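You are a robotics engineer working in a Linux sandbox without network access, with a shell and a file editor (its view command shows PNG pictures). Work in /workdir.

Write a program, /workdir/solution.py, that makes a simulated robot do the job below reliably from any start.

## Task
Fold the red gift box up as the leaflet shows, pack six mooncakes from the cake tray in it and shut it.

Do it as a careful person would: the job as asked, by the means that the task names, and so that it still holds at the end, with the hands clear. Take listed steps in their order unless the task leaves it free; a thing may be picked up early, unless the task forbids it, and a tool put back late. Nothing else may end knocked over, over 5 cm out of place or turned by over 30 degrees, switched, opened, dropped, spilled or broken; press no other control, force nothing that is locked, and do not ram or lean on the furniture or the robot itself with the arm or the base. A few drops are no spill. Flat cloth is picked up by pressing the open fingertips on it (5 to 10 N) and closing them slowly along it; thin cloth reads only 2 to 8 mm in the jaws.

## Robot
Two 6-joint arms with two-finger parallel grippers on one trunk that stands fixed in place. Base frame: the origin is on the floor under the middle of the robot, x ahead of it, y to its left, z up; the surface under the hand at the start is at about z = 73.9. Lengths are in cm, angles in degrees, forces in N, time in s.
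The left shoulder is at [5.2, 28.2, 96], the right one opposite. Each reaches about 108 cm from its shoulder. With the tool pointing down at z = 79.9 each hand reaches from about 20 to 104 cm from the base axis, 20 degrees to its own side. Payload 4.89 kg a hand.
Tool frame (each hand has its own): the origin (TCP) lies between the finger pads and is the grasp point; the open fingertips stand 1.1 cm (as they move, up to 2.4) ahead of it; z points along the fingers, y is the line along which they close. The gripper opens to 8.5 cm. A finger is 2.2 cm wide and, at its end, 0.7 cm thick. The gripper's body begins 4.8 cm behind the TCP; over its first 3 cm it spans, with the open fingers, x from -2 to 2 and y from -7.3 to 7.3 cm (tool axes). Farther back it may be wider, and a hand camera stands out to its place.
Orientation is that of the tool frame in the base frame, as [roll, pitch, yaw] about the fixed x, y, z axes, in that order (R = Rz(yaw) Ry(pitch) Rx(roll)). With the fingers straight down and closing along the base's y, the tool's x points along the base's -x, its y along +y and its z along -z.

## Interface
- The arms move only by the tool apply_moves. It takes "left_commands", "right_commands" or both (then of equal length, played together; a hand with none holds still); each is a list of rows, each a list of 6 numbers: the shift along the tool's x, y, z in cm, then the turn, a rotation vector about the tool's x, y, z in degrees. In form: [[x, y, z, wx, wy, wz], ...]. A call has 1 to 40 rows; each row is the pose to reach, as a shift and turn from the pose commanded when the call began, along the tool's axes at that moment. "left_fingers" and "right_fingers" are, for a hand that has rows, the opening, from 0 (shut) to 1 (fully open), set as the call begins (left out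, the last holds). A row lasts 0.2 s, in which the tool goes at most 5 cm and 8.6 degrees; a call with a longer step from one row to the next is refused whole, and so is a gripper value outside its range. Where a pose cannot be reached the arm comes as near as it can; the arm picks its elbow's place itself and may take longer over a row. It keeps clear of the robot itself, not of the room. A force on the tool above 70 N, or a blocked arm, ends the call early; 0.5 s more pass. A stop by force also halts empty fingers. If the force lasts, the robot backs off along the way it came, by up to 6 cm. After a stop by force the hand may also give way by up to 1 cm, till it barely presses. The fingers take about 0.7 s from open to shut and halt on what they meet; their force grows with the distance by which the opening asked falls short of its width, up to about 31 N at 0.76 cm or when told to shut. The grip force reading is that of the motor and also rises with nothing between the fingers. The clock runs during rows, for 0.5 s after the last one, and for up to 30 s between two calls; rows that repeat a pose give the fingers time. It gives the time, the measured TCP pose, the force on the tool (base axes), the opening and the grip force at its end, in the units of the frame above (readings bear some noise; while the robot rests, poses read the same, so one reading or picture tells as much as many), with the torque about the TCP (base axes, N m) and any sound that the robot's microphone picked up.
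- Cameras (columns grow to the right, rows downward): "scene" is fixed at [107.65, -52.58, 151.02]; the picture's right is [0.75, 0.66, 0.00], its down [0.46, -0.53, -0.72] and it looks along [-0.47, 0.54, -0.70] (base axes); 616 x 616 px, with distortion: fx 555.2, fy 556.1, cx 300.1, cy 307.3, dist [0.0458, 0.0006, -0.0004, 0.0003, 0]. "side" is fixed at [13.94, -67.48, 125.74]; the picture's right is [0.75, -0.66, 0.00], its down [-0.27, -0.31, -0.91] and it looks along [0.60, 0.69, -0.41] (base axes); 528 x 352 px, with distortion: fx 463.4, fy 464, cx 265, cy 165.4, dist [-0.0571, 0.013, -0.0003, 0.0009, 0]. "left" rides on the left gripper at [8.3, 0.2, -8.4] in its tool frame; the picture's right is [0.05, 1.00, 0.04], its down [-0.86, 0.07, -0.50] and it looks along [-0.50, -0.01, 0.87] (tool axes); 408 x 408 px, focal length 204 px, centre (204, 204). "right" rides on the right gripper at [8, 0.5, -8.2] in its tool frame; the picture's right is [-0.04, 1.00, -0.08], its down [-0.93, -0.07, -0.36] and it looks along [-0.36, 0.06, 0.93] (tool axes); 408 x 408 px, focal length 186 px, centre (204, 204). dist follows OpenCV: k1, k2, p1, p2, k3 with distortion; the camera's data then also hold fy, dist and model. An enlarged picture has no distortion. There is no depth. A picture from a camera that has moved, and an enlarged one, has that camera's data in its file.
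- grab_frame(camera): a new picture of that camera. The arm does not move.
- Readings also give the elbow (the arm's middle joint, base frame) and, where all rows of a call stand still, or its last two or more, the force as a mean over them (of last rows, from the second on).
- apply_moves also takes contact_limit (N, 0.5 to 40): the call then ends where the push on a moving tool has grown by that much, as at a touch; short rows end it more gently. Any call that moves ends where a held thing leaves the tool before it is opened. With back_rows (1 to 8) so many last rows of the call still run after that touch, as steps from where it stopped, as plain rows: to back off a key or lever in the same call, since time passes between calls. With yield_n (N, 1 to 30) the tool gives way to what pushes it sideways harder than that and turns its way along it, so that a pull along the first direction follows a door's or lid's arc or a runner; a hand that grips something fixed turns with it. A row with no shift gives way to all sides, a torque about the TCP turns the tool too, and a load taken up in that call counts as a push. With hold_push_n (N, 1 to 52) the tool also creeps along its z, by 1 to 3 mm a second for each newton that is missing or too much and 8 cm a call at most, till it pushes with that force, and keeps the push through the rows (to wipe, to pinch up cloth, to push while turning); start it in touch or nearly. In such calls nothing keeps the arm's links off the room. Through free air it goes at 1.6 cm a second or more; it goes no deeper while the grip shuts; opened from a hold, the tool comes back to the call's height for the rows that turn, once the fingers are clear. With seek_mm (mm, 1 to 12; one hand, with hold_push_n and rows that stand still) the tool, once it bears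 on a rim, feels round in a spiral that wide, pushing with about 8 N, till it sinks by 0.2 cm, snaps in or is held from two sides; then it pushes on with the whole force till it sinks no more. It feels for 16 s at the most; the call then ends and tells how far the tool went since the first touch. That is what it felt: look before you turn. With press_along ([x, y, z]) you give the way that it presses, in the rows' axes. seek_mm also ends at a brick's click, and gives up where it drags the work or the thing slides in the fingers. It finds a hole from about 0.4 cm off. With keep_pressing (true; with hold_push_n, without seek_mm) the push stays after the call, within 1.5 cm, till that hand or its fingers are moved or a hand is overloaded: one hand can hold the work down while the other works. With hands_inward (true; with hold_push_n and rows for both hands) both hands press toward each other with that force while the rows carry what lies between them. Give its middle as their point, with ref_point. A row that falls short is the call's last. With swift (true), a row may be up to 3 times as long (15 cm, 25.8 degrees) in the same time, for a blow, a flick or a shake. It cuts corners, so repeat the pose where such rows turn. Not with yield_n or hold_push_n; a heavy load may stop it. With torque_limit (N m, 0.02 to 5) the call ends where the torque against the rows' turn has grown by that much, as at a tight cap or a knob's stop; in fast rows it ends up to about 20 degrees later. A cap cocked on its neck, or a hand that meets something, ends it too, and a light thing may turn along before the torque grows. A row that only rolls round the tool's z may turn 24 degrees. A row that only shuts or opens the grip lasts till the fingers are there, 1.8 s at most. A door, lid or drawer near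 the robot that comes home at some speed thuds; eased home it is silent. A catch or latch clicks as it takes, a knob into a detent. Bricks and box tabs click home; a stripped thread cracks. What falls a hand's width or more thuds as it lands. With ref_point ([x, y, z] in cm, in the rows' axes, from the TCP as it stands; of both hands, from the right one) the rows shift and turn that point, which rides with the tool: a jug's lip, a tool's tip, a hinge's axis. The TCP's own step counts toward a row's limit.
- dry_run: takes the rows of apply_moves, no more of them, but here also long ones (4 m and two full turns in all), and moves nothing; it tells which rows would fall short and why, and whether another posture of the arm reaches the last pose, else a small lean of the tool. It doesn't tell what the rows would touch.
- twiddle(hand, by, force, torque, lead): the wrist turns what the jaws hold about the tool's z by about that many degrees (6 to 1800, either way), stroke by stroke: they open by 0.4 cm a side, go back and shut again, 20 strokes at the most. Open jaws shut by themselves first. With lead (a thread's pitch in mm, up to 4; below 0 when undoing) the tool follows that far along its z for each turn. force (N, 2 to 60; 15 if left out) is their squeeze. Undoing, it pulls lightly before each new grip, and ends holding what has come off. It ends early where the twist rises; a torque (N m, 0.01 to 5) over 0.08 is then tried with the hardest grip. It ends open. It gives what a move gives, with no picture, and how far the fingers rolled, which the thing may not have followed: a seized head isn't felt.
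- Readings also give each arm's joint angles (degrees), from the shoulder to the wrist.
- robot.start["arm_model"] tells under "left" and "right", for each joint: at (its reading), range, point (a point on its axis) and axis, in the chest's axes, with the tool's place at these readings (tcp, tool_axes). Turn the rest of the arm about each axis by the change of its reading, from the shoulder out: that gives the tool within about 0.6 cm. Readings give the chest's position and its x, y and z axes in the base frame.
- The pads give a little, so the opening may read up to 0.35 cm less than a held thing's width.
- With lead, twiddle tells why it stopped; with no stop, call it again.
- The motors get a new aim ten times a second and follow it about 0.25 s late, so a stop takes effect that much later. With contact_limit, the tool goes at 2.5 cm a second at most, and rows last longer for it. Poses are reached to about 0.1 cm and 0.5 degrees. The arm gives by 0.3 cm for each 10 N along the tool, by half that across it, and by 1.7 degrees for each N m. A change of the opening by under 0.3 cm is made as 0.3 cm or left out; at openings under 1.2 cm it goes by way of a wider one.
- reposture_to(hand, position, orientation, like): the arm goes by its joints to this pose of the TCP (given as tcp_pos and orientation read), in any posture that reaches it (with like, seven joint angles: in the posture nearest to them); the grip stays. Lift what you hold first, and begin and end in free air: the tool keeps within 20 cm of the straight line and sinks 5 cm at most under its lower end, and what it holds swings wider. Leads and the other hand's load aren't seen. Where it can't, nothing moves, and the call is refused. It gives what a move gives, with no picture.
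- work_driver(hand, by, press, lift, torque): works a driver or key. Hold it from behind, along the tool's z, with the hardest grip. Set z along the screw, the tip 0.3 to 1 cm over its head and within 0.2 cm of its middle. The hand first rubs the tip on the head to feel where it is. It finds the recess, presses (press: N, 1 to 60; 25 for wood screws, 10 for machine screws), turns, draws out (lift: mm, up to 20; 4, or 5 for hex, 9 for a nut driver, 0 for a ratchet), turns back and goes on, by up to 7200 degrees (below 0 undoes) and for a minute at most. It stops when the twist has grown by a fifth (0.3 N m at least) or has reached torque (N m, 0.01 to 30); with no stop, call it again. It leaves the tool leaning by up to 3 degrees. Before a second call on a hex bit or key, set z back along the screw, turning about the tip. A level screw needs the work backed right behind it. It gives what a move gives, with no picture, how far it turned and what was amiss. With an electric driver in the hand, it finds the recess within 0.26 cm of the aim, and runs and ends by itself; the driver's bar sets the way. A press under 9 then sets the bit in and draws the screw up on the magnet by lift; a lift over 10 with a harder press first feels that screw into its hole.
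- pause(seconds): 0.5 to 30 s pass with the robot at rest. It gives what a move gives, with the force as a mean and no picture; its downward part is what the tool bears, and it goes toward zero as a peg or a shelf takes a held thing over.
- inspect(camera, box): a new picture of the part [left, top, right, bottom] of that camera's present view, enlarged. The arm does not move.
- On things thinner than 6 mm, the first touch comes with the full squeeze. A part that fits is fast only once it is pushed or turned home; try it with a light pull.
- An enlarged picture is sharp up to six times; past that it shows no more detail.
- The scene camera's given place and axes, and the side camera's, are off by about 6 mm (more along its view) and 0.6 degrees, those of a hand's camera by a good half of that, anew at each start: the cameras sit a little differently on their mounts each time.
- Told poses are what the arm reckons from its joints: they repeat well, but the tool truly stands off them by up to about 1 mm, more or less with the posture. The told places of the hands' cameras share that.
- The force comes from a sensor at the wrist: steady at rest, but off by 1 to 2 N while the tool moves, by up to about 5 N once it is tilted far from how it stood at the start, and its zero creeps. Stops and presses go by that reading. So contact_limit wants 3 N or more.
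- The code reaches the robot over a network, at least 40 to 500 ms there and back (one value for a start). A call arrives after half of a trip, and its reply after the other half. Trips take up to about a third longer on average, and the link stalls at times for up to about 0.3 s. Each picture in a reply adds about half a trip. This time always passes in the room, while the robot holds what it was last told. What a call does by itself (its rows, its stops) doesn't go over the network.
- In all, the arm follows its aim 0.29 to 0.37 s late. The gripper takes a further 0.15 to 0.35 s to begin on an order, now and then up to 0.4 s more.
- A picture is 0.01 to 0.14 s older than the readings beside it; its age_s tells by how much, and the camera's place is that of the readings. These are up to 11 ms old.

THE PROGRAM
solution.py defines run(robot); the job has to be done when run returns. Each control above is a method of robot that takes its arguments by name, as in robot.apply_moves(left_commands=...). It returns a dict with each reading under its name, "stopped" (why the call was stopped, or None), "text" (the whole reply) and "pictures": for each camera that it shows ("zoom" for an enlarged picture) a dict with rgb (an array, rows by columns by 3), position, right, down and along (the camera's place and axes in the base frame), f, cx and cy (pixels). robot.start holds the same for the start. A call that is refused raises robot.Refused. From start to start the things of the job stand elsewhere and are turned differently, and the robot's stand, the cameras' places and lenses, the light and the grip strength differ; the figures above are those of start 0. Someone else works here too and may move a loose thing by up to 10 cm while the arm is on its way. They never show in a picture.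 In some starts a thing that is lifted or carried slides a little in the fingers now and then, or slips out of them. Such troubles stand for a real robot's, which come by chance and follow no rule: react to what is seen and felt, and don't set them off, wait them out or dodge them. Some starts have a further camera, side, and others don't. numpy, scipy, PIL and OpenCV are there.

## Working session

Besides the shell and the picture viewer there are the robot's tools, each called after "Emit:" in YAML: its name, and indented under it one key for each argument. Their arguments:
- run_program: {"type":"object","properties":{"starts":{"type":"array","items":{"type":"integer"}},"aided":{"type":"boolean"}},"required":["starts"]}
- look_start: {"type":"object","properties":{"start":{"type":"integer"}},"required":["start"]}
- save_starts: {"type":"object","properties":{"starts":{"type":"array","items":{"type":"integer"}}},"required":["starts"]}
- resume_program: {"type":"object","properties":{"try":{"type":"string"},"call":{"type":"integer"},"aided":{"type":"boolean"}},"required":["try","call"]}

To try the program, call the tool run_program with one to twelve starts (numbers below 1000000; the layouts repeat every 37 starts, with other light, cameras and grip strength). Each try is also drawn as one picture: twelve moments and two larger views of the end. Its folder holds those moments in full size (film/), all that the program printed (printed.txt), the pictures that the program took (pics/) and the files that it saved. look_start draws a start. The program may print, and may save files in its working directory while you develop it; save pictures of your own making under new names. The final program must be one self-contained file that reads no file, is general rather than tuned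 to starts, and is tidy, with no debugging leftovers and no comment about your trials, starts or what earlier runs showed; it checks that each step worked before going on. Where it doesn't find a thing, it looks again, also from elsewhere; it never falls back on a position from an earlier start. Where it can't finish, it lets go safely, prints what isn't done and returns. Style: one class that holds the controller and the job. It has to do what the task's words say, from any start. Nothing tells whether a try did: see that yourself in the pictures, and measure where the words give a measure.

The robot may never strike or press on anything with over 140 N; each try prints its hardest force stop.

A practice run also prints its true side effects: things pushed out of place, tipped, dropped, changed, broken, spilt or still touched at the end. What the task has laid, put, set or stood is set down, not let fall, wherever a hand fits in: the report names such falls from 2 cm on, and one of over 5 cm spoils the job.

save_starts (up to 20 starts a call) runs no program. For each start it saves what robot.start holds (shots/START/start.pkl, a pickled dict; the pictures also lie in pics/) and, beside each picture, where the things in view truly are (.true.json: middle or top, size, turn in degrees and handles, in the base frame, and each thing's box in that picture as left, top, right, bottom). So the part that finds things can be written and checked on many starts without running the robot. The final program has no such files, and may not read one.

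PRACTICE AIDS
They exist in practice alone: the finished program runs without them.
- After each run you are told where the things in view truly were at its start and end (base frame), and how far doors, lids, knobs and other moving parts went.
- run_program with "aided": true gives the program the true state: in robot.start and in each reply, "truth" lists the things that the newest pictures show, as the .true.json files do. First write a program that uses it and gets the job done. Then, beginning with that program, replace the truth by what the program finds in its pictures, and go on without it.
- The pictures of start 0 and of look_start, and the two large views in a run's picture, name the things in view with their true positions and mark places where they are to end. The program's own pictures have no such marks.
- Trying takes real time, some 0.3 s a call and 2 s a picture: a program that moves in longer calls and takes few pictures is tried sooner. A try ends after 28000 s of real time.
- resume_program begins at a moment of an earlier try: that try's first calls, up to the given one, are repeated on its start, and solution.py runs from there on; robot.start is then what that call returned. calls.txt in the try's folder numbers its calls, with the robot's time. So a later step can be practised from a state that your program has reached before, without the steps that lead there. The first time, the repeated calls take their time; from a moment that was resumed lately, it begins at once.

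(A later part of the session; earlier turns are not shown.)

Emit:
run_program:
  starts: [0,5,12,16]
  aided: true

```text
start 0: the program ran to its end; ended at 160 s after 115 calls; force stops 0; side effects: none; picture: runs/028_start0/film.png
truly, at the start (base frame, cm): red gift box middle [67.4, 15.2, 74.0], turned 3.0 degrees; mooncake middle [66.9, -23.0, 75.7], turned -58.0 degrees; red gift box inside top [67.4, 15.3, 74.1], turned 3.0 degrees; mooncake middle [73.3, -24.4, 75.7], turned -155.0 degrees; mooncake middle [62.5, -12.3, 75.7], turned 74.0 degrees; mooncake middle [60.5, -21.4, 75.7], turned 23.0 degrees; mooncake middle [75.4, -16.6, 75.7], turned -60.0 degrees; mooncake middle [69.0, -15.6, 75.7], turned 54.0 degrees; red gift box back wall middle [67.0, 25.0, 74.0], turned to -0.0 degrees (shut 90.0, open 0.0); red gift box right back ear middle [79.1, 25.5, 74.0], turned to 0.0 degrees (shut 90.0, open 0.0); red gift box lid middle [66.5, 34.4, 74.0], turned to 0.0 degrees (shut 90.0, open 0.0); red gift box right lid wing middle [77.7, 35.3, 74.0], turned to 0.0 degrees (shut 90.0, open 0.0); red gift box right side middle [79.6, 15.8, 74.0], turned to 0.0 degrees (shut 90.0, open 0.0); gift box leaflet middle [95.3, 24.3, 87.2], turned -89.0 degrees; red gift box left back ear middle [54.8, 24.4, 74.0], turned to 0.0 degrees (shut 90.0, open 0.0); red gift box left lid wing middle [55.3, 34.3, 74.0], turned to 0.0 degrees (shut 90.0, open 0.0)
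truly, at the end (base frame, cm): red gift box middle [67.6, 17.3, 74.1], turned 19.0 degrees; mooncake middle [66.9, -23.0, 75.7], turned -58.0 degrees; red gift box inside top [67.6, 17.4, 74.2], turned 19.0 degrees; mooncake middle [73.3, -24.4, 75.7], turned -155.0 degrees; mooncake middle [62.5, -12.3, 75.7], turned 74.0 degrees; mooncake middle [60.5, -21.4, 75.7], turned 23.0 degrees; mooncake middle [75.4, -16.6, 75.7], turned -60.0 degrees; mooncake middle [69.0, -15.6, 75.7], turned 54.0 degrees; red gift box left front ear middle [60.0, 4.6, 76.4], turned to -26.2 degrees (shut 90.0, open 0.0); red gift box left side middle [58.2, 14.1, 76.6], turned to 82.8 degrees (shut 90.0, open 0.0); red gift box left back ear middle [53.8, 22.5, 76.4], turned to -32.5 degrees (shut 90.0, open 0.0); red gift box back wall middle [64.5, 26.6, 74.1], turned to -0.3 degrees (shut 90.0, open 0.0); red gift box front wall middle [70.7, 8.0, 74.1], turned to 0.7 degrees (shut 90.0, open 0.0); red gift box wall top middle [71.6, 5.3, 74.1], turned to 0.0 degrees (shut 90.0, open 0.0); red gift box inner wall middle [72.5, 2.6, 74.1], turned to 0.0 degrees (shut 90.0, open 0.0); red gift box left lid wing middle [50.7, 32.3, 74.0], turned to 0.0 degrees (shut 90.0, open 0.0)
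truly, parts that move: red gift box back wall turns from 90 (shut) to 0 (open) degrees: -0 at the start, -0.3 to -0 on the way, -0.3 at the end; red gift box right back ear turns from 90 (shut) to 0 (open) degrees: 0 at the start, -42.2 to 0 on the way, -31.4 at the end; red gift box lid turns from 90 (shut) to 0 (open) degrees: 0 at the start, 0 to 0 on the way, -0 at the end; red gift box right lid wing turns from 90 (shut) to 0 (open) degrees: 0 at the start, 0 to 0 on the way, 0 at the end; red gift box right side turns from 90 (shut) to 0 (open) degrees: 0 at the start, 0 to 155.4 on the way, 83.7 at the end; red gift box left back ear turns from 90 (shut) to 0 (open) degrees: 0 at the start, -48.2 to 0 on the way, -32.5 at the end; red gift box left lid wing turns from 90 (shut) to 0 (open) degrees: 0 at the start, 0 to 0 on the way, 0 at the end; red gift box front wall turns from 90 (shut) to 0 (open) degrees: -0 at the start, -0 to 0.7 on the way, 0.7 at the end
Not done, as a hand met something on its way down. Still to fold: near front ear, far front ear, near back ear, far back ear, front wall, inner wall, near wing, far wing, flap, back wall, lid. Cakes still to pack: 6.

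start 5: the program ran to its end; ended at 446 s after 348 calls; force stops 0; side effects: none; picture: runs/028_start5/film.png
truly, at the start (base frame, cm): red gift box middle [80.3, 32.7, 73.5], turned 56.0 degrees; mooncake middle [80.0, -4.1, 75.1], turned -104.0 degrees; red gift box inside top [80.2, 32.8, 73.6], turned 56.0 degrees; mooncake middle [95.8, -7.9, 75.1], turned -27.0 degrees; mooncake middle [89.4, -9.4, 75.1], turned 49.0 degrees; mooncake middle [83.0, -9.5, 75.1], turned 160.0 degrees; mooncake middle [94.0, -1.7, 75.1], turned 123.0 degrees; mooncake middle [87.9, -2.3, 75.1], turned -134.0 degrees; red gift box left back ear middle [65.4, 28.0, 73.5], turned to 0.0 degrees (shut 90.0, open 0.0); red gift box left side middle [73.5, 22.6, 73.5], turned to 0.0 degrees (shut 90.0, open 0.0); red gift box back wall middle [72.1, 38.2, 73.5], turned to -0.0 degrees (shut 90.0, open 0.0); red gift box left lid wing middle [57.7, 34.3, 73.5], turned to 0.0 degrees (shut 90.0, open 0.0); red gift box left front ear middle [81.8, 17.1, 73.5], turned to -0.0 degrees (shut 90.0, open 0.0); red gift box lid middle [64.3, 43.4, 73.5], turned to -0.0 degrees (shut 90.0, open 0.0); red gift box front wall middle [88.5, 27.3, 73.5], turned to -0.0 degrees (shut 90.0, open 0.0); cake tray middle [88.5, -5.0, 73.9], turned 108.0 degrees
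truly, at the end (base frame, cm): red gift box middle [77.3, 23.3, 73.5], turned 22.0 degrees; mooncake middle [80.0, -4.1, 75.1], turned -104.0 degrees; red gift box inside top [77.2, 23.4, 73.6], turned 22.0 degrees; mooncake middle [95.8, -7.9, 75.1], turned -27.0 degrees; mooncake middle [89.4, -9.4, 75.1], turned 49.0 degrees; mooncake middle [83.0, -9.5, 75.1], turned 160.0 degrees; mooncake middle [94.0, -1.7, 75.1], turned 123.0 degrees; mooncake middle [87.9, -2.3, 75.1], turned -134.0 degrees; red gift box right back ear middle [82.4, 32.9, 77.1], turned to 91.4 degrees (shut 90.0, open 0.0); red gift box inner wall middle [82.4, 10.7, 78.7], turned to 1.3 degrees (shut 90.0, open 0.0); red gift box right side middle [87.3, 27.4, 75.8], turned to 62.1 degrees (shut 90.0, open 0.0); red gift box wall top middle [81.6, 12.6, 76.9], turned to 1.3 degrees (shut 90.0, open 0.0); red gift box right front ear middle [88.0, 19.1, 77.1], turned to 71.1 degrees (shut 90.0, open 0.0); red gift box front wall middle [80.8, 14.7, 75.1], turned to 37.7 degrees (shut 90.0, open 0.0); cake tray middle [88.5, -5.0, 73.9], turned 108.0 degrees; red gift box back wall middle [73.6, 32.4, 73.5], turned to -0.0 degrees (shut 90.0, open 0.0)
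truly, parts that move: red gift box left back ear turns from 90 (shut) to 0 (open) degrees: 0 at the start, -39.2 to 171.9 on the way, 93 at the end; red gift box left side turns from 90 (shut) to 0 (open) degrees: 0 at the start, 0 to 154.7 on the way, 72.6 at the end; red gift box back wall turns from 90 (shut) to 0 (open) degrees: -0 at the start, -1.5 to 0.1 on the way, -0 at the end; red gift box left lid wing turns from 90 (shut) to 0 (open) degrees: 0 at the start, 0 to 0.3 on the way, 0.3 at the end; red gift box left front ear turns from 90 (shut) to 0 (open) degrees: -0 at the start, -39.2 to 142.8 on the way, 72.8 at the end; red gift box lid turns from 90 (shut) to 0 (open) degrees: -0 at the start, -0 to 0.1 on the way, -0 at the end; red gift box front wall turns from 90 (shut) to 0 (open) degrees: -0 at the start, -0 to 50.3 on the way, 37.7 at the end; red gift box right side turns from 90 (shut) to 0 (open) degrees: -0 at the start, -0 to 154.5 on the way, 62.1 at the end
Not done, as the jaws found no wall to hold. Still to fold: inner wall, near wing, far wing, flap, back wall, lid. Cakes still to pack: 6.

start 12: the program ran to its end; ended at 164 s after 115 calls; force stops 0; side effects: none; picture: runs/028_start12/film.png
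truly, at the start (base frame, cm): red gift box middle [75.9, 6.8, 74.3], turned -37.0 degrees; mooncake middle [75.3, -14.0, 76.0], turned -93.0 degrees; red gift box inside top [76.0, 6.9, 74.4], turned -37.0 degrees; mooncake middle [69.9, -18.5, 76.0], turned 143.0 degrees; mooncake middle [76.6, -22.0, 75.9], turned 101.0 degrees; mooncake middle [80.4, -27.9, 75.9], turned 27.0 degrees; mooncake middle [87.0, -22.6, 75.9], turned -157.0 degrees; mooncake middle [81.9, -18.0, 75.9], turned -141.0 degrees; red gift box left side middle [66.2, 14.2, 74.3], turned to -0.0 degrees (shut 90.0, open 0.0); red gift box left back ear middle [72.1, 21.9, 74.3], turned to 0.0 degrees (shut 90.0, open 0.0); red gift box left front ear middle [60.3, 6.3, 74.3], turned to -0.0 degrees (shut 90.0, open 0.0); red gift box left lid wing middle [78.8, 29.2, 74.3], turned to 0.0 degrees (shut 90.0, open 0.0); cake tray middle [77.9, -20.3, 74.8], turned -140.0 degrees; red gift box back wall middle [81.9, 14.6, 74.3], turned to -0.0 degrees (shut 90.0, open 0.0); red gift box front wall middle [70.0, -1.0, 74.3], turned to -0.0 degrees (shut 90.0, open 0.0); red gift box wall top middle [68.3, -3.3, 74.3], turned to -0.0 degrees (shut 90.0, open 0.0)
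truly, at the end (base frame, cm): red gift box middle [74.2, 12.8, 74.3], turned -11.0 degrees; mooncake middle [80.8, -10.0, 76.0], turned -111.0 degrees; red gift box inside top [74.2, 13.0, 74.4], turned -11.0 degrees; mooncake middle [74.3, -12.5, 76.0], turned 124.0 degrees; mooncake middle [79.5, -17.9, 75.9], turned 83.0 degrees; mooncake middle [81.3, -24.7, 75.8], turned 9.0 degrees; mooncake middle [89.2, -21.8, 75.8], turned -175.0 degrees; mooncake middle [85.8, -15.8, 75.9], turned -159.0 degrees; red gift box left front ear middle [61.5, 5.4, 76.6], turned to -24.0 degrees (shut 90.0, open 0.0); red gift box left side middle [64.4, 14.7, 76.9], turned to 81.3 degrees (shut 90.0, open 0.0); red gift box left back ear middle [64.7, 24.1, 76.7], turned to -31.9 degrees (shut 90.0, open 0.0); red gift box back wall middle [76.0, 22.5, 74.3], turned to -0.5 degrees (shut 90.0, open 0.0); red gift box front wall middle [72.4, 3.2, 74.3], turned to 0.3 degrees (shut 90.0, open 0.0); red gift box wall top middle [71.9, 0.4, 74.3], turned to -0.0 degrees (shut 90.0, open 0.0); red gift box inner wall middle [71.4, -2.4, 74.3], turned to -0.0 degrees (shut 90.0, open 0.0); red gift box left lid wing middle [66.8, 34.2, 74.3], turned to 0.0 degrees (shut 90.0, open 0.0)
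truly, parts that move: red gift box left side turns from 90 (shut) to 0 (open) degrees: -0 at the start, -0 to 156.7 on the way, 81.3 at the end; red gift box left back ear turns from 90 (shut) to 0 (open) degrees: 0 at the start, -46.9 to 0 on the way, -31.9 at the end; red gift box left front ear turns from 90 (shut) to 0 (open) degrees: -0 at the start, -47 to -0 on the way, -24 at the end; red gift box left lid wing turns from 90 (shut) to 0 (open) degrees: 0 at the start, 0 to 0 on the way, 0 at the end; red gift box back wall turns from 90 (shut) to 0 (open) degrees: -0 at the start, -1 to 0.1 on the way, -0.5 at the end; red gift box front wall turns from 90 (shut) to 0 (open) degrees: -0 at the start, -0.6 to 0.6 on the way, 0.3 at the end; red gift box wall top turns from 90 (shut) to 0 (open) degrees: -0 at the start, -0.1 to 0.1 on the way, -0 at the end; red gift box right side turns from 90 (shut) to 0 (open) degrees: -0.1 at the start, -0.1 to 154.1 on the way, 83.1 at the end
Not done, as a hand met something on its way down. Still to fold: near front ear, far front ear, near back ear, far back ear, front wall, inner wall, near wing, far wing, flap, back wall, lid. Cakes still to pack: 6.

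start 16: the program ran to its end; ended at 353 s after 271 calls; force stops 0; side effects: mc box front is still touched; picture: runs/028_start16/film.png
truly, at the start (base frame, cm): red gift box middle [73.5, 25.9, 75.0], turned 17.0 degrees; mooncake middle [77.9, -35.4, 76.6], turned -140.0 degrees; red gift box inside top [73.5, 26.0, 75.1], turned 17.0 degrees; mooncake middle [78.6, -19.6, 76.6], turned 78.0 degrees; mooncake middle [76.6, -26.7, 76.6], turned -73.0 degrees; mooncake middle [70.2, -35.3, 76.6], turned 147.0 degrees; mooncake middle [68.1, -18.4, 76.6], turned -73.0 degrees; mooncake middle [69.4, -23.7, 76.6], turned -29.0 degrees; red gift box left front ear middle [64.6, 12.9, 75.0], turned to -0.0 degrees (shut 90.0, open 0.0); red gift box left side middle [61.8, 22.4, 75.0], turned to -0.0 degrees (shut 90.0, open 0.0); red gift box wall top middle [77.1, 13.7, 75.0], turned to -0.0 degrees (shut 90.0, open 0.0); red gift box inner wall middle [77.9, 11.1, 75.0], turned to -0.0 degrees (shut 90.0, open 0.0); red gift box front wall middle [76.3, 16.5, 75.0], turned to -0.0 degrees (shut 90.0, open 0.0); red gift box left back ear middle [59.0, 31.8, 75.0], turned to 0.0 degrees (shut 90.0, open 0.0); cake tray middle [73.6, -26.2, 75.4], turned -1.0 degrees; red gift box back wall middle [70.7, 35.3, 75.0], turned to -0.0 degrees (shut 90.0, open 0.0)
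truly, at the end (base frame, cm): red gift box middle [59.9, 2.8, 92.0], turned 0.0 degrees; mooncake middle [77.9, -35.4, 76.6], turned -140.0 degrees; red gift box inside top [59.9, 3.0, 92.1], turned 0.0 degrees; mooncake middle [78.6, -19.6, 76.6], turned 78.0 degrees; mooncake middle [76.6, -26.7, 76.6], turned -73.0 degrees; mooncake middle [70.2, -35.3, 76.6], turned 147.0 degrees; mooncake middle [68.1, -18.4, 76.6], turned -73.0 degrees; mooncake middle [69.4, -23.7, 76.6], turned -29.0 degrees; red gift box inner wall middle [59.9, -0.6, 101.9], turned to 53.7 degrees (shut 90.0, open 0.0); red gift box wall top middle [59.9, -3.3, 101.7], turned to 41.5 degrees (shut 90.0, open 0.0); red gift box front wall middle [59.9, -3.2, 99.0], turned to 47.8 degrees (shut 90.0, open 0.0); red gift box right front ear middle [67.1, -1.4, 99.1], turned to 78.5 degrees (shut 90.0, open 0.0); red gift box left front ear middle [52.6, -1.4, 99.0], turned to 78.8 degrees (shut 90.0, open 0.0); red gift box right side middle [70.0, 4.4, 94.2], turned to 79.6 degrees (shut 90.0, open 0.0); red gift box left side middle [49.9, 4.4, 94.0], turned to 79.9 degrees (shut 90.0, open 0.0); red gift box right back ear middle [67.3, 10.2, 90.4], turned to 90.9 degrees (shut 90.0, open 0.0)
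truly, parts that move: red gift box left front ear turns from 90 (shut) to 0 (open) degrees: -0 at the start, -46.7 to 149 on the way, 78.8 at the end; red gift box left side turns from 90 (shut) to 0 (open) degrees: -0 at the start, -0 to 156.6 on the way, 79.9 at the end; red gift box wall top turns from 90 (shut) to 0 (open) degrees: -0 at the start, -0 to 81.3 on the way, 41.5 at the end; red gift box inner wall turns from 90 (shut) to 0 (open) degrees: -0 at the start, -0 to 92.1 on the way, 53.7 at the end; red gift box front wall turns from 90 (shut) to 0 (open) degrees: -0 at the start, -0 to 90.8 on the way, 47.8 at the end; red gift box left back ear turns from 90 (shut) to 0 (open) degrees: 0 at the start, -46.6 to 172 on the way, 93.3 at the end; red gift box back wall turns from 90 (shut) to 0 (open) degrees: -0 at the start, -0.5 to 0.1 on the way, -0 at the end; red gift box right side turns from 90 (shut) to 0 (open) degrees: -0 at the start, -0 to 154.9 on the way, 79.6 at the end
Not done, as the box is not to be made out. Still to fold: inner wall, near wing, far wing, flap, back wall, lid. Cakes still to pack: 6.
```

```bash
cd /workdir; wc -l runs/028*/log.txt; cut -c1-210 runs/028_start0/log.txt | head -70
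```

```text
   51 runs/028_start0/log.txt
   51 runs/028_start12/log.txt
  111 runs/028_start16/log.txt
  150 runs/028_start5/log.txt
  363 total
   calib [67.6  15.    2.52] [[197, 201], [74, 74], [160, 160], [196, 203]]
   STOP 2 stopped in row 12 (left hand): the force on the tool changed by as much as was asked; the commanded pose now lies on the row's lin
   calib [67.45 15.1   2.59] [[106, 108], [75, 80], [119, 121], [135, 136], [158, 159], [127, 128], [204, 206]]
   spot 14 [0.79 0.76 0.67 0.64 0.64 0.64]
chart 73.97 [ 1.    0.01 49.82] [ 67.95 -19.11] [0.79 0.76 0.67 0.64 0.64 0.64] {'scene': array([ 0.56,  0.29,  0.02, -0.79, -0.31, -0.02]), 'right': array([-0.24,  0.21,  0.2 , -0.15, -0.05,  0.12]), 'left': a
== choose call 14 t 20.5
   near side [('l', [0.0, -0.0, -0.0]), ('r', [30.0, -0.0, -15.0])] [1.19]
   look 18 [67.5  15.07  2.7 ] err [ 0.1  -0.13 -0.3 ] 94/97 104/124 139/139 
   look 30 [67.81 15.12  2.6 ] err [ 0.11 -0.08 -0.4 ] 87/130 96/115 121/134 ns=80/84
== choose call 30 t 53.0
   slide [67.81 15.12  2.6 ] -> [64.81 15.12 12.6 ] left 2.4
   look 34 [67.79 15.16  2.51] err [ 0.09 -0.04 -0.49] 36/54 106/115 166/178 ns=83/84
   look 42 [64.92 15.08 12.48] err [ 0.02 -0.02 -0.52] 43/59 105/118 161/172 ns=83/84
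   far side [('l', [0.0, -0.0, -0.0]), ('r', [15.0, -0.0, -35.0])] [1.28]
   look 46 [64.91 14.97 12.44] err [ 0.01 -0.13 -0.56] 61/66 107/132 92/105 ns=83/84
   look 58 [64.85 15.01 12.56] err [ 0.05 -0.19 -0.44] 44/59 109/135 101/132 ns=84/84 fs=82/84
== choose call 58 t 101.7
   near front ear [('r', [90.0, -0.0, -0.0]), ('l', [-90.0, -0.0, 28.0])] [1.58]
   look 62 [64.85 15.04 12.61] err [ 0.05 -0.16 -0.39] 45/66 38/54 153/201 ns=83/84 fs=75
   STOP 63 stopped in row 2 (right hand): the force on the tool changed by as much as was asked; the commanded pose now lies on the row's lin
   TROUBLE 63 RuntimeError: a hand met something on its way down
   look 68 [65.39 15.46 13.83] err [ 0.09 -0.14 -0.17] 47/71 37/47 146/195 ns=83/83 fs=76
== choose call 68 t 113.4
   near front ear [('r', [90.0, -0.0, -0.0]), ('l', [-90.0, -0.0, 28.0])] [1.58]
   look 72 [65.38 15.45 13.8 ] err [ 0.08 -0.15 -0.2 ] 47/77 39/55 142/189 ns=83/83 fs=76
   STOP 73 stopped in row 2 (right hand): the force on the tool changed by as much as was asked; the commanded pose now lies on the row's lin
   TROUBLE 73 RuntimeError: a hand met something on its way down
   look 78 [65.88 15.8  14.81] err [ 0.08 -0.1  -0.19] 44/69 38/48 145/183 ns=83/83 fs=77
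== choose call 78 t 122.9
   near front ear [('r', [90.0, -0.0, -0.0]), ('l', [-90.0, -0.0, 28.0])] [1.58]
   look 82 [65.88 15.81 14.79] err [ 0.08 -0.09 -0.21] 47/73 38/56 142/179 ns=83/83 fs=77
   STOP 83 stopped in row 2 (right hand): the force on the tool changed by as much as was asked; the commanded pose now lies on the row's lin
   TROUBLE 83 RuntimeError: a hand met something on its way down
   look 88 [66.29 16.13 15.68] err [-0.01 -0.17 -0.32] 44/73 37/47 131/214 ns=83/83 fs=80
== choose call 88 t 132.1
   near front ear [('r', [90.0, -0.0, -0.0]), ('l', [-90.0, -0.0, 28.0])] [1.58]
   look 92 [66.3  16.12 15.67] err [-0.   -0.18 -0.33] 45/73 40/55 132/215 ns=83/83 fs=80
   STOP 93 stopped in row 2 (right hand): the force on the tool changed by as much as was asked; the commanded pose now lies on the row's lin
   TROUBLE 93 RuntimeError: a hand met something on its way down
   look 98 [66.75 16.47 16.67] err [ 0.05 -0.13 -0.33] 43/71 36/47 163/218 ns=83/83 fs=83
== choose call 98 t 141.2
   near front ear [('r', [90.0, -0.0, -0.0]), ('l', [-90.0, -0.0, 28.0])] [1.58]
   look 102 [66.76 16.47 16.68] err [ 0.06 -0.13 -0.32] 41/75 39/56 155/215 ns=83/83 fs=83
   STOP 103 stopped in row 2 (right hand): the force on the tool changed by as much as was asked; the commanded pose now lies on the row's lin
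   TROUBLE 103 RuntimeError: a hand met something on its way down
   look 108 [67.21 16.81 17.58] err [ 0.01 -0.09 -0.42] 39/71 37/48 177/233 ns=83/83 fs=83
== choose call 108 t 150.4
   near front ear [('r', [90.0, -0.0, -0.0]), ('l', [-90.0, -0.0, 28.0])] [1.58]
   look 112 [67.23 16.81 17.59] err [ 0.03 -0.09 -0.41] 41/73 37/52 167/220 ns=83/83 fs=83
   STOP 113 stopped in row 2 (right hand): the force on the tool changed by as much as was asked; the commanded pose now lies on the row's lin
   TROUBLE 113 RuntimeError: a hand met something on its way down
```

```bash
cd /workdir && wc -l src/*.py dev.py && cat src/a_head.py
```

```text
  255 src/a_head.py
  181 src/b_arms.py
  228 src/c_eyes.py
  100 src/d_room.py
  156 src/e_plan.py
  145 src/f_fold.py
  154 src/g_pack.py
    4 src/z_run.py
   87 dev.py
 1310 total
"""Folds the red gift box as its leaflet shows, packs six mooncakes in it and shuts it.

Lengths are in cm, angles in degrees and forces in N. The box frame has its origin on the table
under the middle of the box's floor, with y toward the lid and z up.
"""
import contextlib
import itertools
import re
from collections import namedtuple

import cv2
import numpy as np
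from scipy import ndimage, optimize
from scipy.spatial.distance import cdist
from scipy.spatial.transform import Rotation

X, Y, Z = np.eye(3)
HANDS = ("left", "right")
OTHER = {"left": "right", "right": "left"}
OUTWARD = {"left": 1, "right": -1}
CARD = 0.15  # thickness of the card
WALL = 5.2  # height of the box's walls
FRONT = 10.67  # from the front wall's crease to the inner wall's cut edge
LID = 13.77  # from the lid's hinge to the flap's
BRIM = 4.47  # depth of the wings and of the flap
TRAY = 0.4  # height of the tray's bottom over the table
HOVER = 11  # height of a TCP that is clear of the box's walls
SLOTS = [np.array([x, y, CARD]) for x in (5.4, 0, -5.4) for y in (2.8, -2.6)]
CAKES = len(SLOTS)
COMPASS = np.array([[np.cos(angle), np.sin(angle), 0] for angle in np.arange(48) * np.pi / 24])

# The leaflet's pictures in turn: the creases of each, with the angles that they spring back to.
STAGES = [{"near side": 82, "far side": 82},
          {"near front ear": 76, "far front ear": 76, "near back ear": 92, "far back ear": 92},
          {"front wall": 35}, {"inner wall": 90}, {"near wing": 91, "far wing": 91, "flap": 86},
          {"back wall": 30}, {"lid": 90}]

# Orders in which the left and the right hand pass their start (0), their rest (1) and their goal (2).
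ROUTES = ["02 02", "022 002", "002 022", "0112 0022", "0022 0112", "012 012", "0122 0112", "0112 0122"]

# A hand's share in a step: its opening, and poses in the box frame that it takes, from the first on.
Part = namedtuple("Part", "hand opening poses")


def mirrored(half):
    return half + [(-x, y) for x, y in reversed(half)]


def cut_blank():
    """Panel name -> (parent, a point of its crease, its way out from the crease, flat outline)."""
    panels = {
        "floor": (None, (0, 0), (0, 1), mirrored([(9.6, -7.2), (9.6, 7.2)])),
        "front wall": ("floor", (0, -7.2), (0, -1), mirrored([(9.73, -7.2), (9.73, -12.4)])),
        "wall top": ("front wall", (0, -12.4), (0, -1), mirrored([(9.4, -12.4), (9.4, -12.9)])),
        "inner wall": ("wall top", (0, -12.9), (0, -1), mirrored(
            [(9.4, -12.9), (9.1, -17.87), (7, -17.87), (7, -18.08), (3.7, -18.08), (3.7, -17.87)])),
        "back wall": ("floor", (0, 7.2), (0, 1), mirrored([(9.73, 7.2), (9.73, 12.4)])),
        "lid": ("back wall", (0, 12.4), (0, 1), mirrored([(9.3, 12.4), (9.3, 26.17)])),
        "flap": ("lid", (0, 26.17), (0, 1), mirrored([(8.8, 26.17), (7.65, 30.64)])),
    }
    wing = [(9.3, 12.85), (10, 13), (10.8, 13.5), (11.4, 14.1), (13.77, 17.87), (13.77, 23.95), (9.3, 25.7)]
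    for end, sx in (("near", -1), ("far", 1)):
        side = [(9.6, -6.95), (14.8, -6.95), (14.8, 6.95), (9.6, 6.95)]
        panels[f"{end} side"] = ("floor", (sx * 9.6, 0), (sx, 0), np.multiply(side, (sx, 1)))
        panels[f"{end} wing"] = ("lid", (sx * 9.3, 20.5), (sx, 0), np.multiply(wing, (sx, 1)))
        for corner, sy, far in (("front", -1, 12.9), ("back", 1, 12.57)):
            ear = [(9.8, 6.95), (14.66, 6.95), (14.66, far - 2), (13.67, far), (9.8, far)]
            panels[f"{end} {corner} ear"] = (f"{end} side", (sx * 9.6, sy * 6.95), (0, sy), np.multiply(ear, (sx, sy)))
    return {name: (parent, np.append(hinge, CARD / 2), np.append(out, 0.0), np.insert(np.array(outline, float), 2, CARD / 2, 1))
            for name, (parent, hinge, out, outline) in panels.items()}


PANELS = cut_blank()


def cos(angle):
    return np.cos(np.radians(angle))


def sin(angle):
    return np.sin(np.radians(angle))


def unit(vectors):
    return vectors / (np.linalg.norm(vectors, axis=-1, keepdims=True) + 1e-9)


def turn(vector):
    """The matrix of a rotation vector."""
    return cv2.Rodrigues(np.radians(np.asarray(vector, float)))[0]


def pose(position, rotation=np.eye(3)):
    matrix = np.eye(4)
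    matrix[:3, :3], matrix[:3, 3] = rotation, position
    return matrix


def carry(matrix, points):
    return np.asarray(points) @ matrix[:3, :3].T + matrix[:3, 3]


def attitude(yaw=0, lean=(0, 0)):
    """Fingers down, the camera toward -x at yaw 0, and the wrist leaning toward (x, y) by that much."""
    return turn([-lean[1], lean[0], 0]) @ turn(yaw * Z) @ np.diag([-1.0, 1, -1])


def attitude_of(tcp):
    """(yaw, lean x, lean y) of a hand's pose."""
    back = -tcp[:3, 2]
    lean = unit(back[:2]) * np.degrees(np.arctan2(np.hypot(*back[:2]), back[2]))
    ahead = -turn([lean[1], -lean[0], 0]) @ tcp[:3, 0]
    return np.array([np.degrees(np.arctan2(ahead[1], ahead[0])), *lean])


def finger_length(opening):
    """How far the fingertips stand ahead of the TCP."""
    return np.interp(opening, [0, 2, 4, 6, 7.5, 8.5], [2.4, 2.38, 2.22, 1.9, 1.5, 1.1])


def fingertip(point, rotation, opening=0):
    """The TCP pose that puts the middle of the fingertips at a point."""
    return pose(point, rotation) @ pose(-finger_length(opening) * Z)


def gap(a, b):
    """Distance and angle between two poses."""
    trace = np.sum(a[:3, :3] * b[:3, :3])
    return np.linalg.norm(a[:3, 3] - b[:3, 3]), np.degrees(np.arccos(np.clip((trace - 1) / 2, -1, 1)))


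def blend(a, b, share):
    """A pose between two others; the yaw never passes through 180 degrees, where the wrist ends."""
    yaw, *lean = attitude_of(a) * (1 - share) + attitude_of(b) * share
    return pose(a[:3, 3] * (1 - share) + b[:3, 3] * share, attitude(yaw, lean))


def subdivide(paths, step, swing=7.5):
    """Cuts the hands' equally long paths into common rows, without their first poses."""
    rows = {hand: [] for hand in paths}
    for legs in zip(*(zip(path, path[1:]) for path in paths.values())):
        size = max(max(gap(a, b)[0] / step, np.linalg.norm(attitude_of(a) - attitude_of(b)) / swing) for a, b in legs)
        count = max(1, int(np.ceil(size - 1e-6)))
        for hand, (a, b) in zip(paths, legs):
            rows[hand] += [blend(a, b, (k + 1) / count) for k in range(count)]
    return rows


def fold(angles):
    """Panel name -> the motion that takes it from the flat blank to its place in the box frame."""
    frames = {None: np.eye(4)}
    for name, (parent, hinge, out, _) in PANELS.items():
        rotation = turn(angles[name] * np.array([out[1], -out[0], 0]))
        frames[name] = frames[parent] @ pose(hinge - rotation @ hinge, rotation)
    return frames


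def rim_points(outline, spacing):
    """Points along a polygon's sides, and the sides' directions there."""
    points, ways = [], []
    for a, b in zip(outline, np.roll(outline, -1, 0)):
        count = int(np.linalg.norm(b - a) / spacing + 0.3)
        points += [a + (b - a) * (k + 0.5) / count for k in range(count)]
        ways += [unit(b - a)] * count
    return np.array(points), np.array(ways)


RIMS = {name: rim_points(panel[3], 0.7) for name, panel in PANELS.items()}


def sample(image, pixels, outside=np.nan):
    """An image's values at (column, row) places."""
    return ndimage.map_coordinates(image, [pixels[..., 1], pixels[..., 0]], output=float, order=1, cval=outside)


def shade(image, hull, value=1):
    """Fills a polygon that is given in fractions of pixels."""
    cv2.fillPoly(image, [np.round(np.clip(hull, -4000, 4000) * 16).astype(np.int32)], value, shift=4)


def pressing(spot, yaw, lean):
    """The shut hand just touching the card at a spot."""
    rotation = attitude(yaw, lean)
    return fingertip([*spot, CARD + np.abs(rotation[2, :2]) @ [0.85, 0.3]], rotation)


def on_side(sx, y, lean, height=2.6):
    """The hand astride a side wall, leaning along it, with the camera toward the wall's nearer end."""
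    return fingertip([sx * 9.6, y, height], attitude(-90 * np.sign(y), (0, lean)))


def on_front(lean, height=2.4):
    """The hand astride the front wall, leaning along it."""
    return fingertip([0, -6.95, height], attitude(0, (lean, 0)))


def hooking(name, out, up):
    """The upright hand with its narrow face so far out from a crease that lies on the table."""
    _, hinge, way, _ = PANELS[name]
    return fingertip(hinge * [1, 1, 0] + way * (out + 1.1) + Z * up, attitude(-90 * way[1]))


def overbending(name, depth, angle):
    """The hand on the back of a panel, pressing it over to an angle."""
    radius = depth - np.interp(angle, [90, 130], [1.4, 0.7])
    return hooking(name, radius * cos(angle) + 0.08 * sin(angle), radius * sin(angle) + 0.08 * (1 - cos(angle)))


def at_ear(name, inward, outward, lean):
    """The hand near an ear's crease, so far in from the side wall and out along it."""
    _, hinge, way, _ = PANELS[name]
    point = [hinge[0] - np.sign(hinge[0]) * inward, hinge[1] + way[1] * outward, 1.6]
    return fingertip(point, attitude(-90 * way[1], (0, lean)))


def rolling(inward, up, lean):
    """The hand so far in from the front wall's crease, with its jaws across the wall."""
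    return fingertip([0, inward - 7.2, up + abs(sin(lean))], attitude(0, (lean, 0)))


def on_flap(angle):
    """The hand that pinches the flap while the back wall and the lid stand at an angle."""
    tilt = min(0.9 * angle - 25, 8)
    point = [0, 7.2 + (WALL + LID) * cos(angle) - 2 * sin(tilt), (WALL + LID) * sin(angle) + 2 * cos(tilt)]
    return fingertip(point, attitude(0, (0, -tilt)))


def poking(hand, y, z, beyond=0):
    """The shut hand leaning to its own side, with the leading edge of its tips at a point or beyond it."""
    side = OUTWARD[hand]
    return fingertip([0, y, z], attitude(-90 * side, (0, 35 * side))) @ pose([1.1, 0, beyond])


def under_lid(angle, radius=WALL + LID + 0.08):
    """The left hand under the lid's end while the back wall and the lid stand at an angle."""
    return poking("left", 7.2 + radius * cos(angle), radius * sin(angle), np.interp(angle, [0, 30, 60], [0, 0.2, 1.5]))


def on_lid(angle, radius=None):
    """The left hand on the lid while that leans by an angle from the upright back wall."""
    radius = radius or np.interp(angle, [0, 45, 70, 90], [4.5, 6.5, 9, 10])
    short = 2.2 * np.tan(np.radians(max(0, angle - 55)))
    return poking("left", 7.2 - radius * sin(angle), WALL + CARD + radius * cos(angle), -short)


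def tucking(lid, flap, radius=3):
    """The right hand on the flap while the lid leans by an angle and the flap stands out from plumb by another."""
    return poking("right", 7.12 - LID * sin(lid) - radius * sin(flap), WALL + LID * cos(lid) - radius * cos(flap))


def on_cake(foot, yaw, lean):
    """The hand round the cake that stands on a point, with level jaws and leaning toward its camera."""
    return fingertip(foot + 0.95 * Z, attitude(yaw, (-lean * cos(yaw), -lean * sin(yaw))), 4.4)
```

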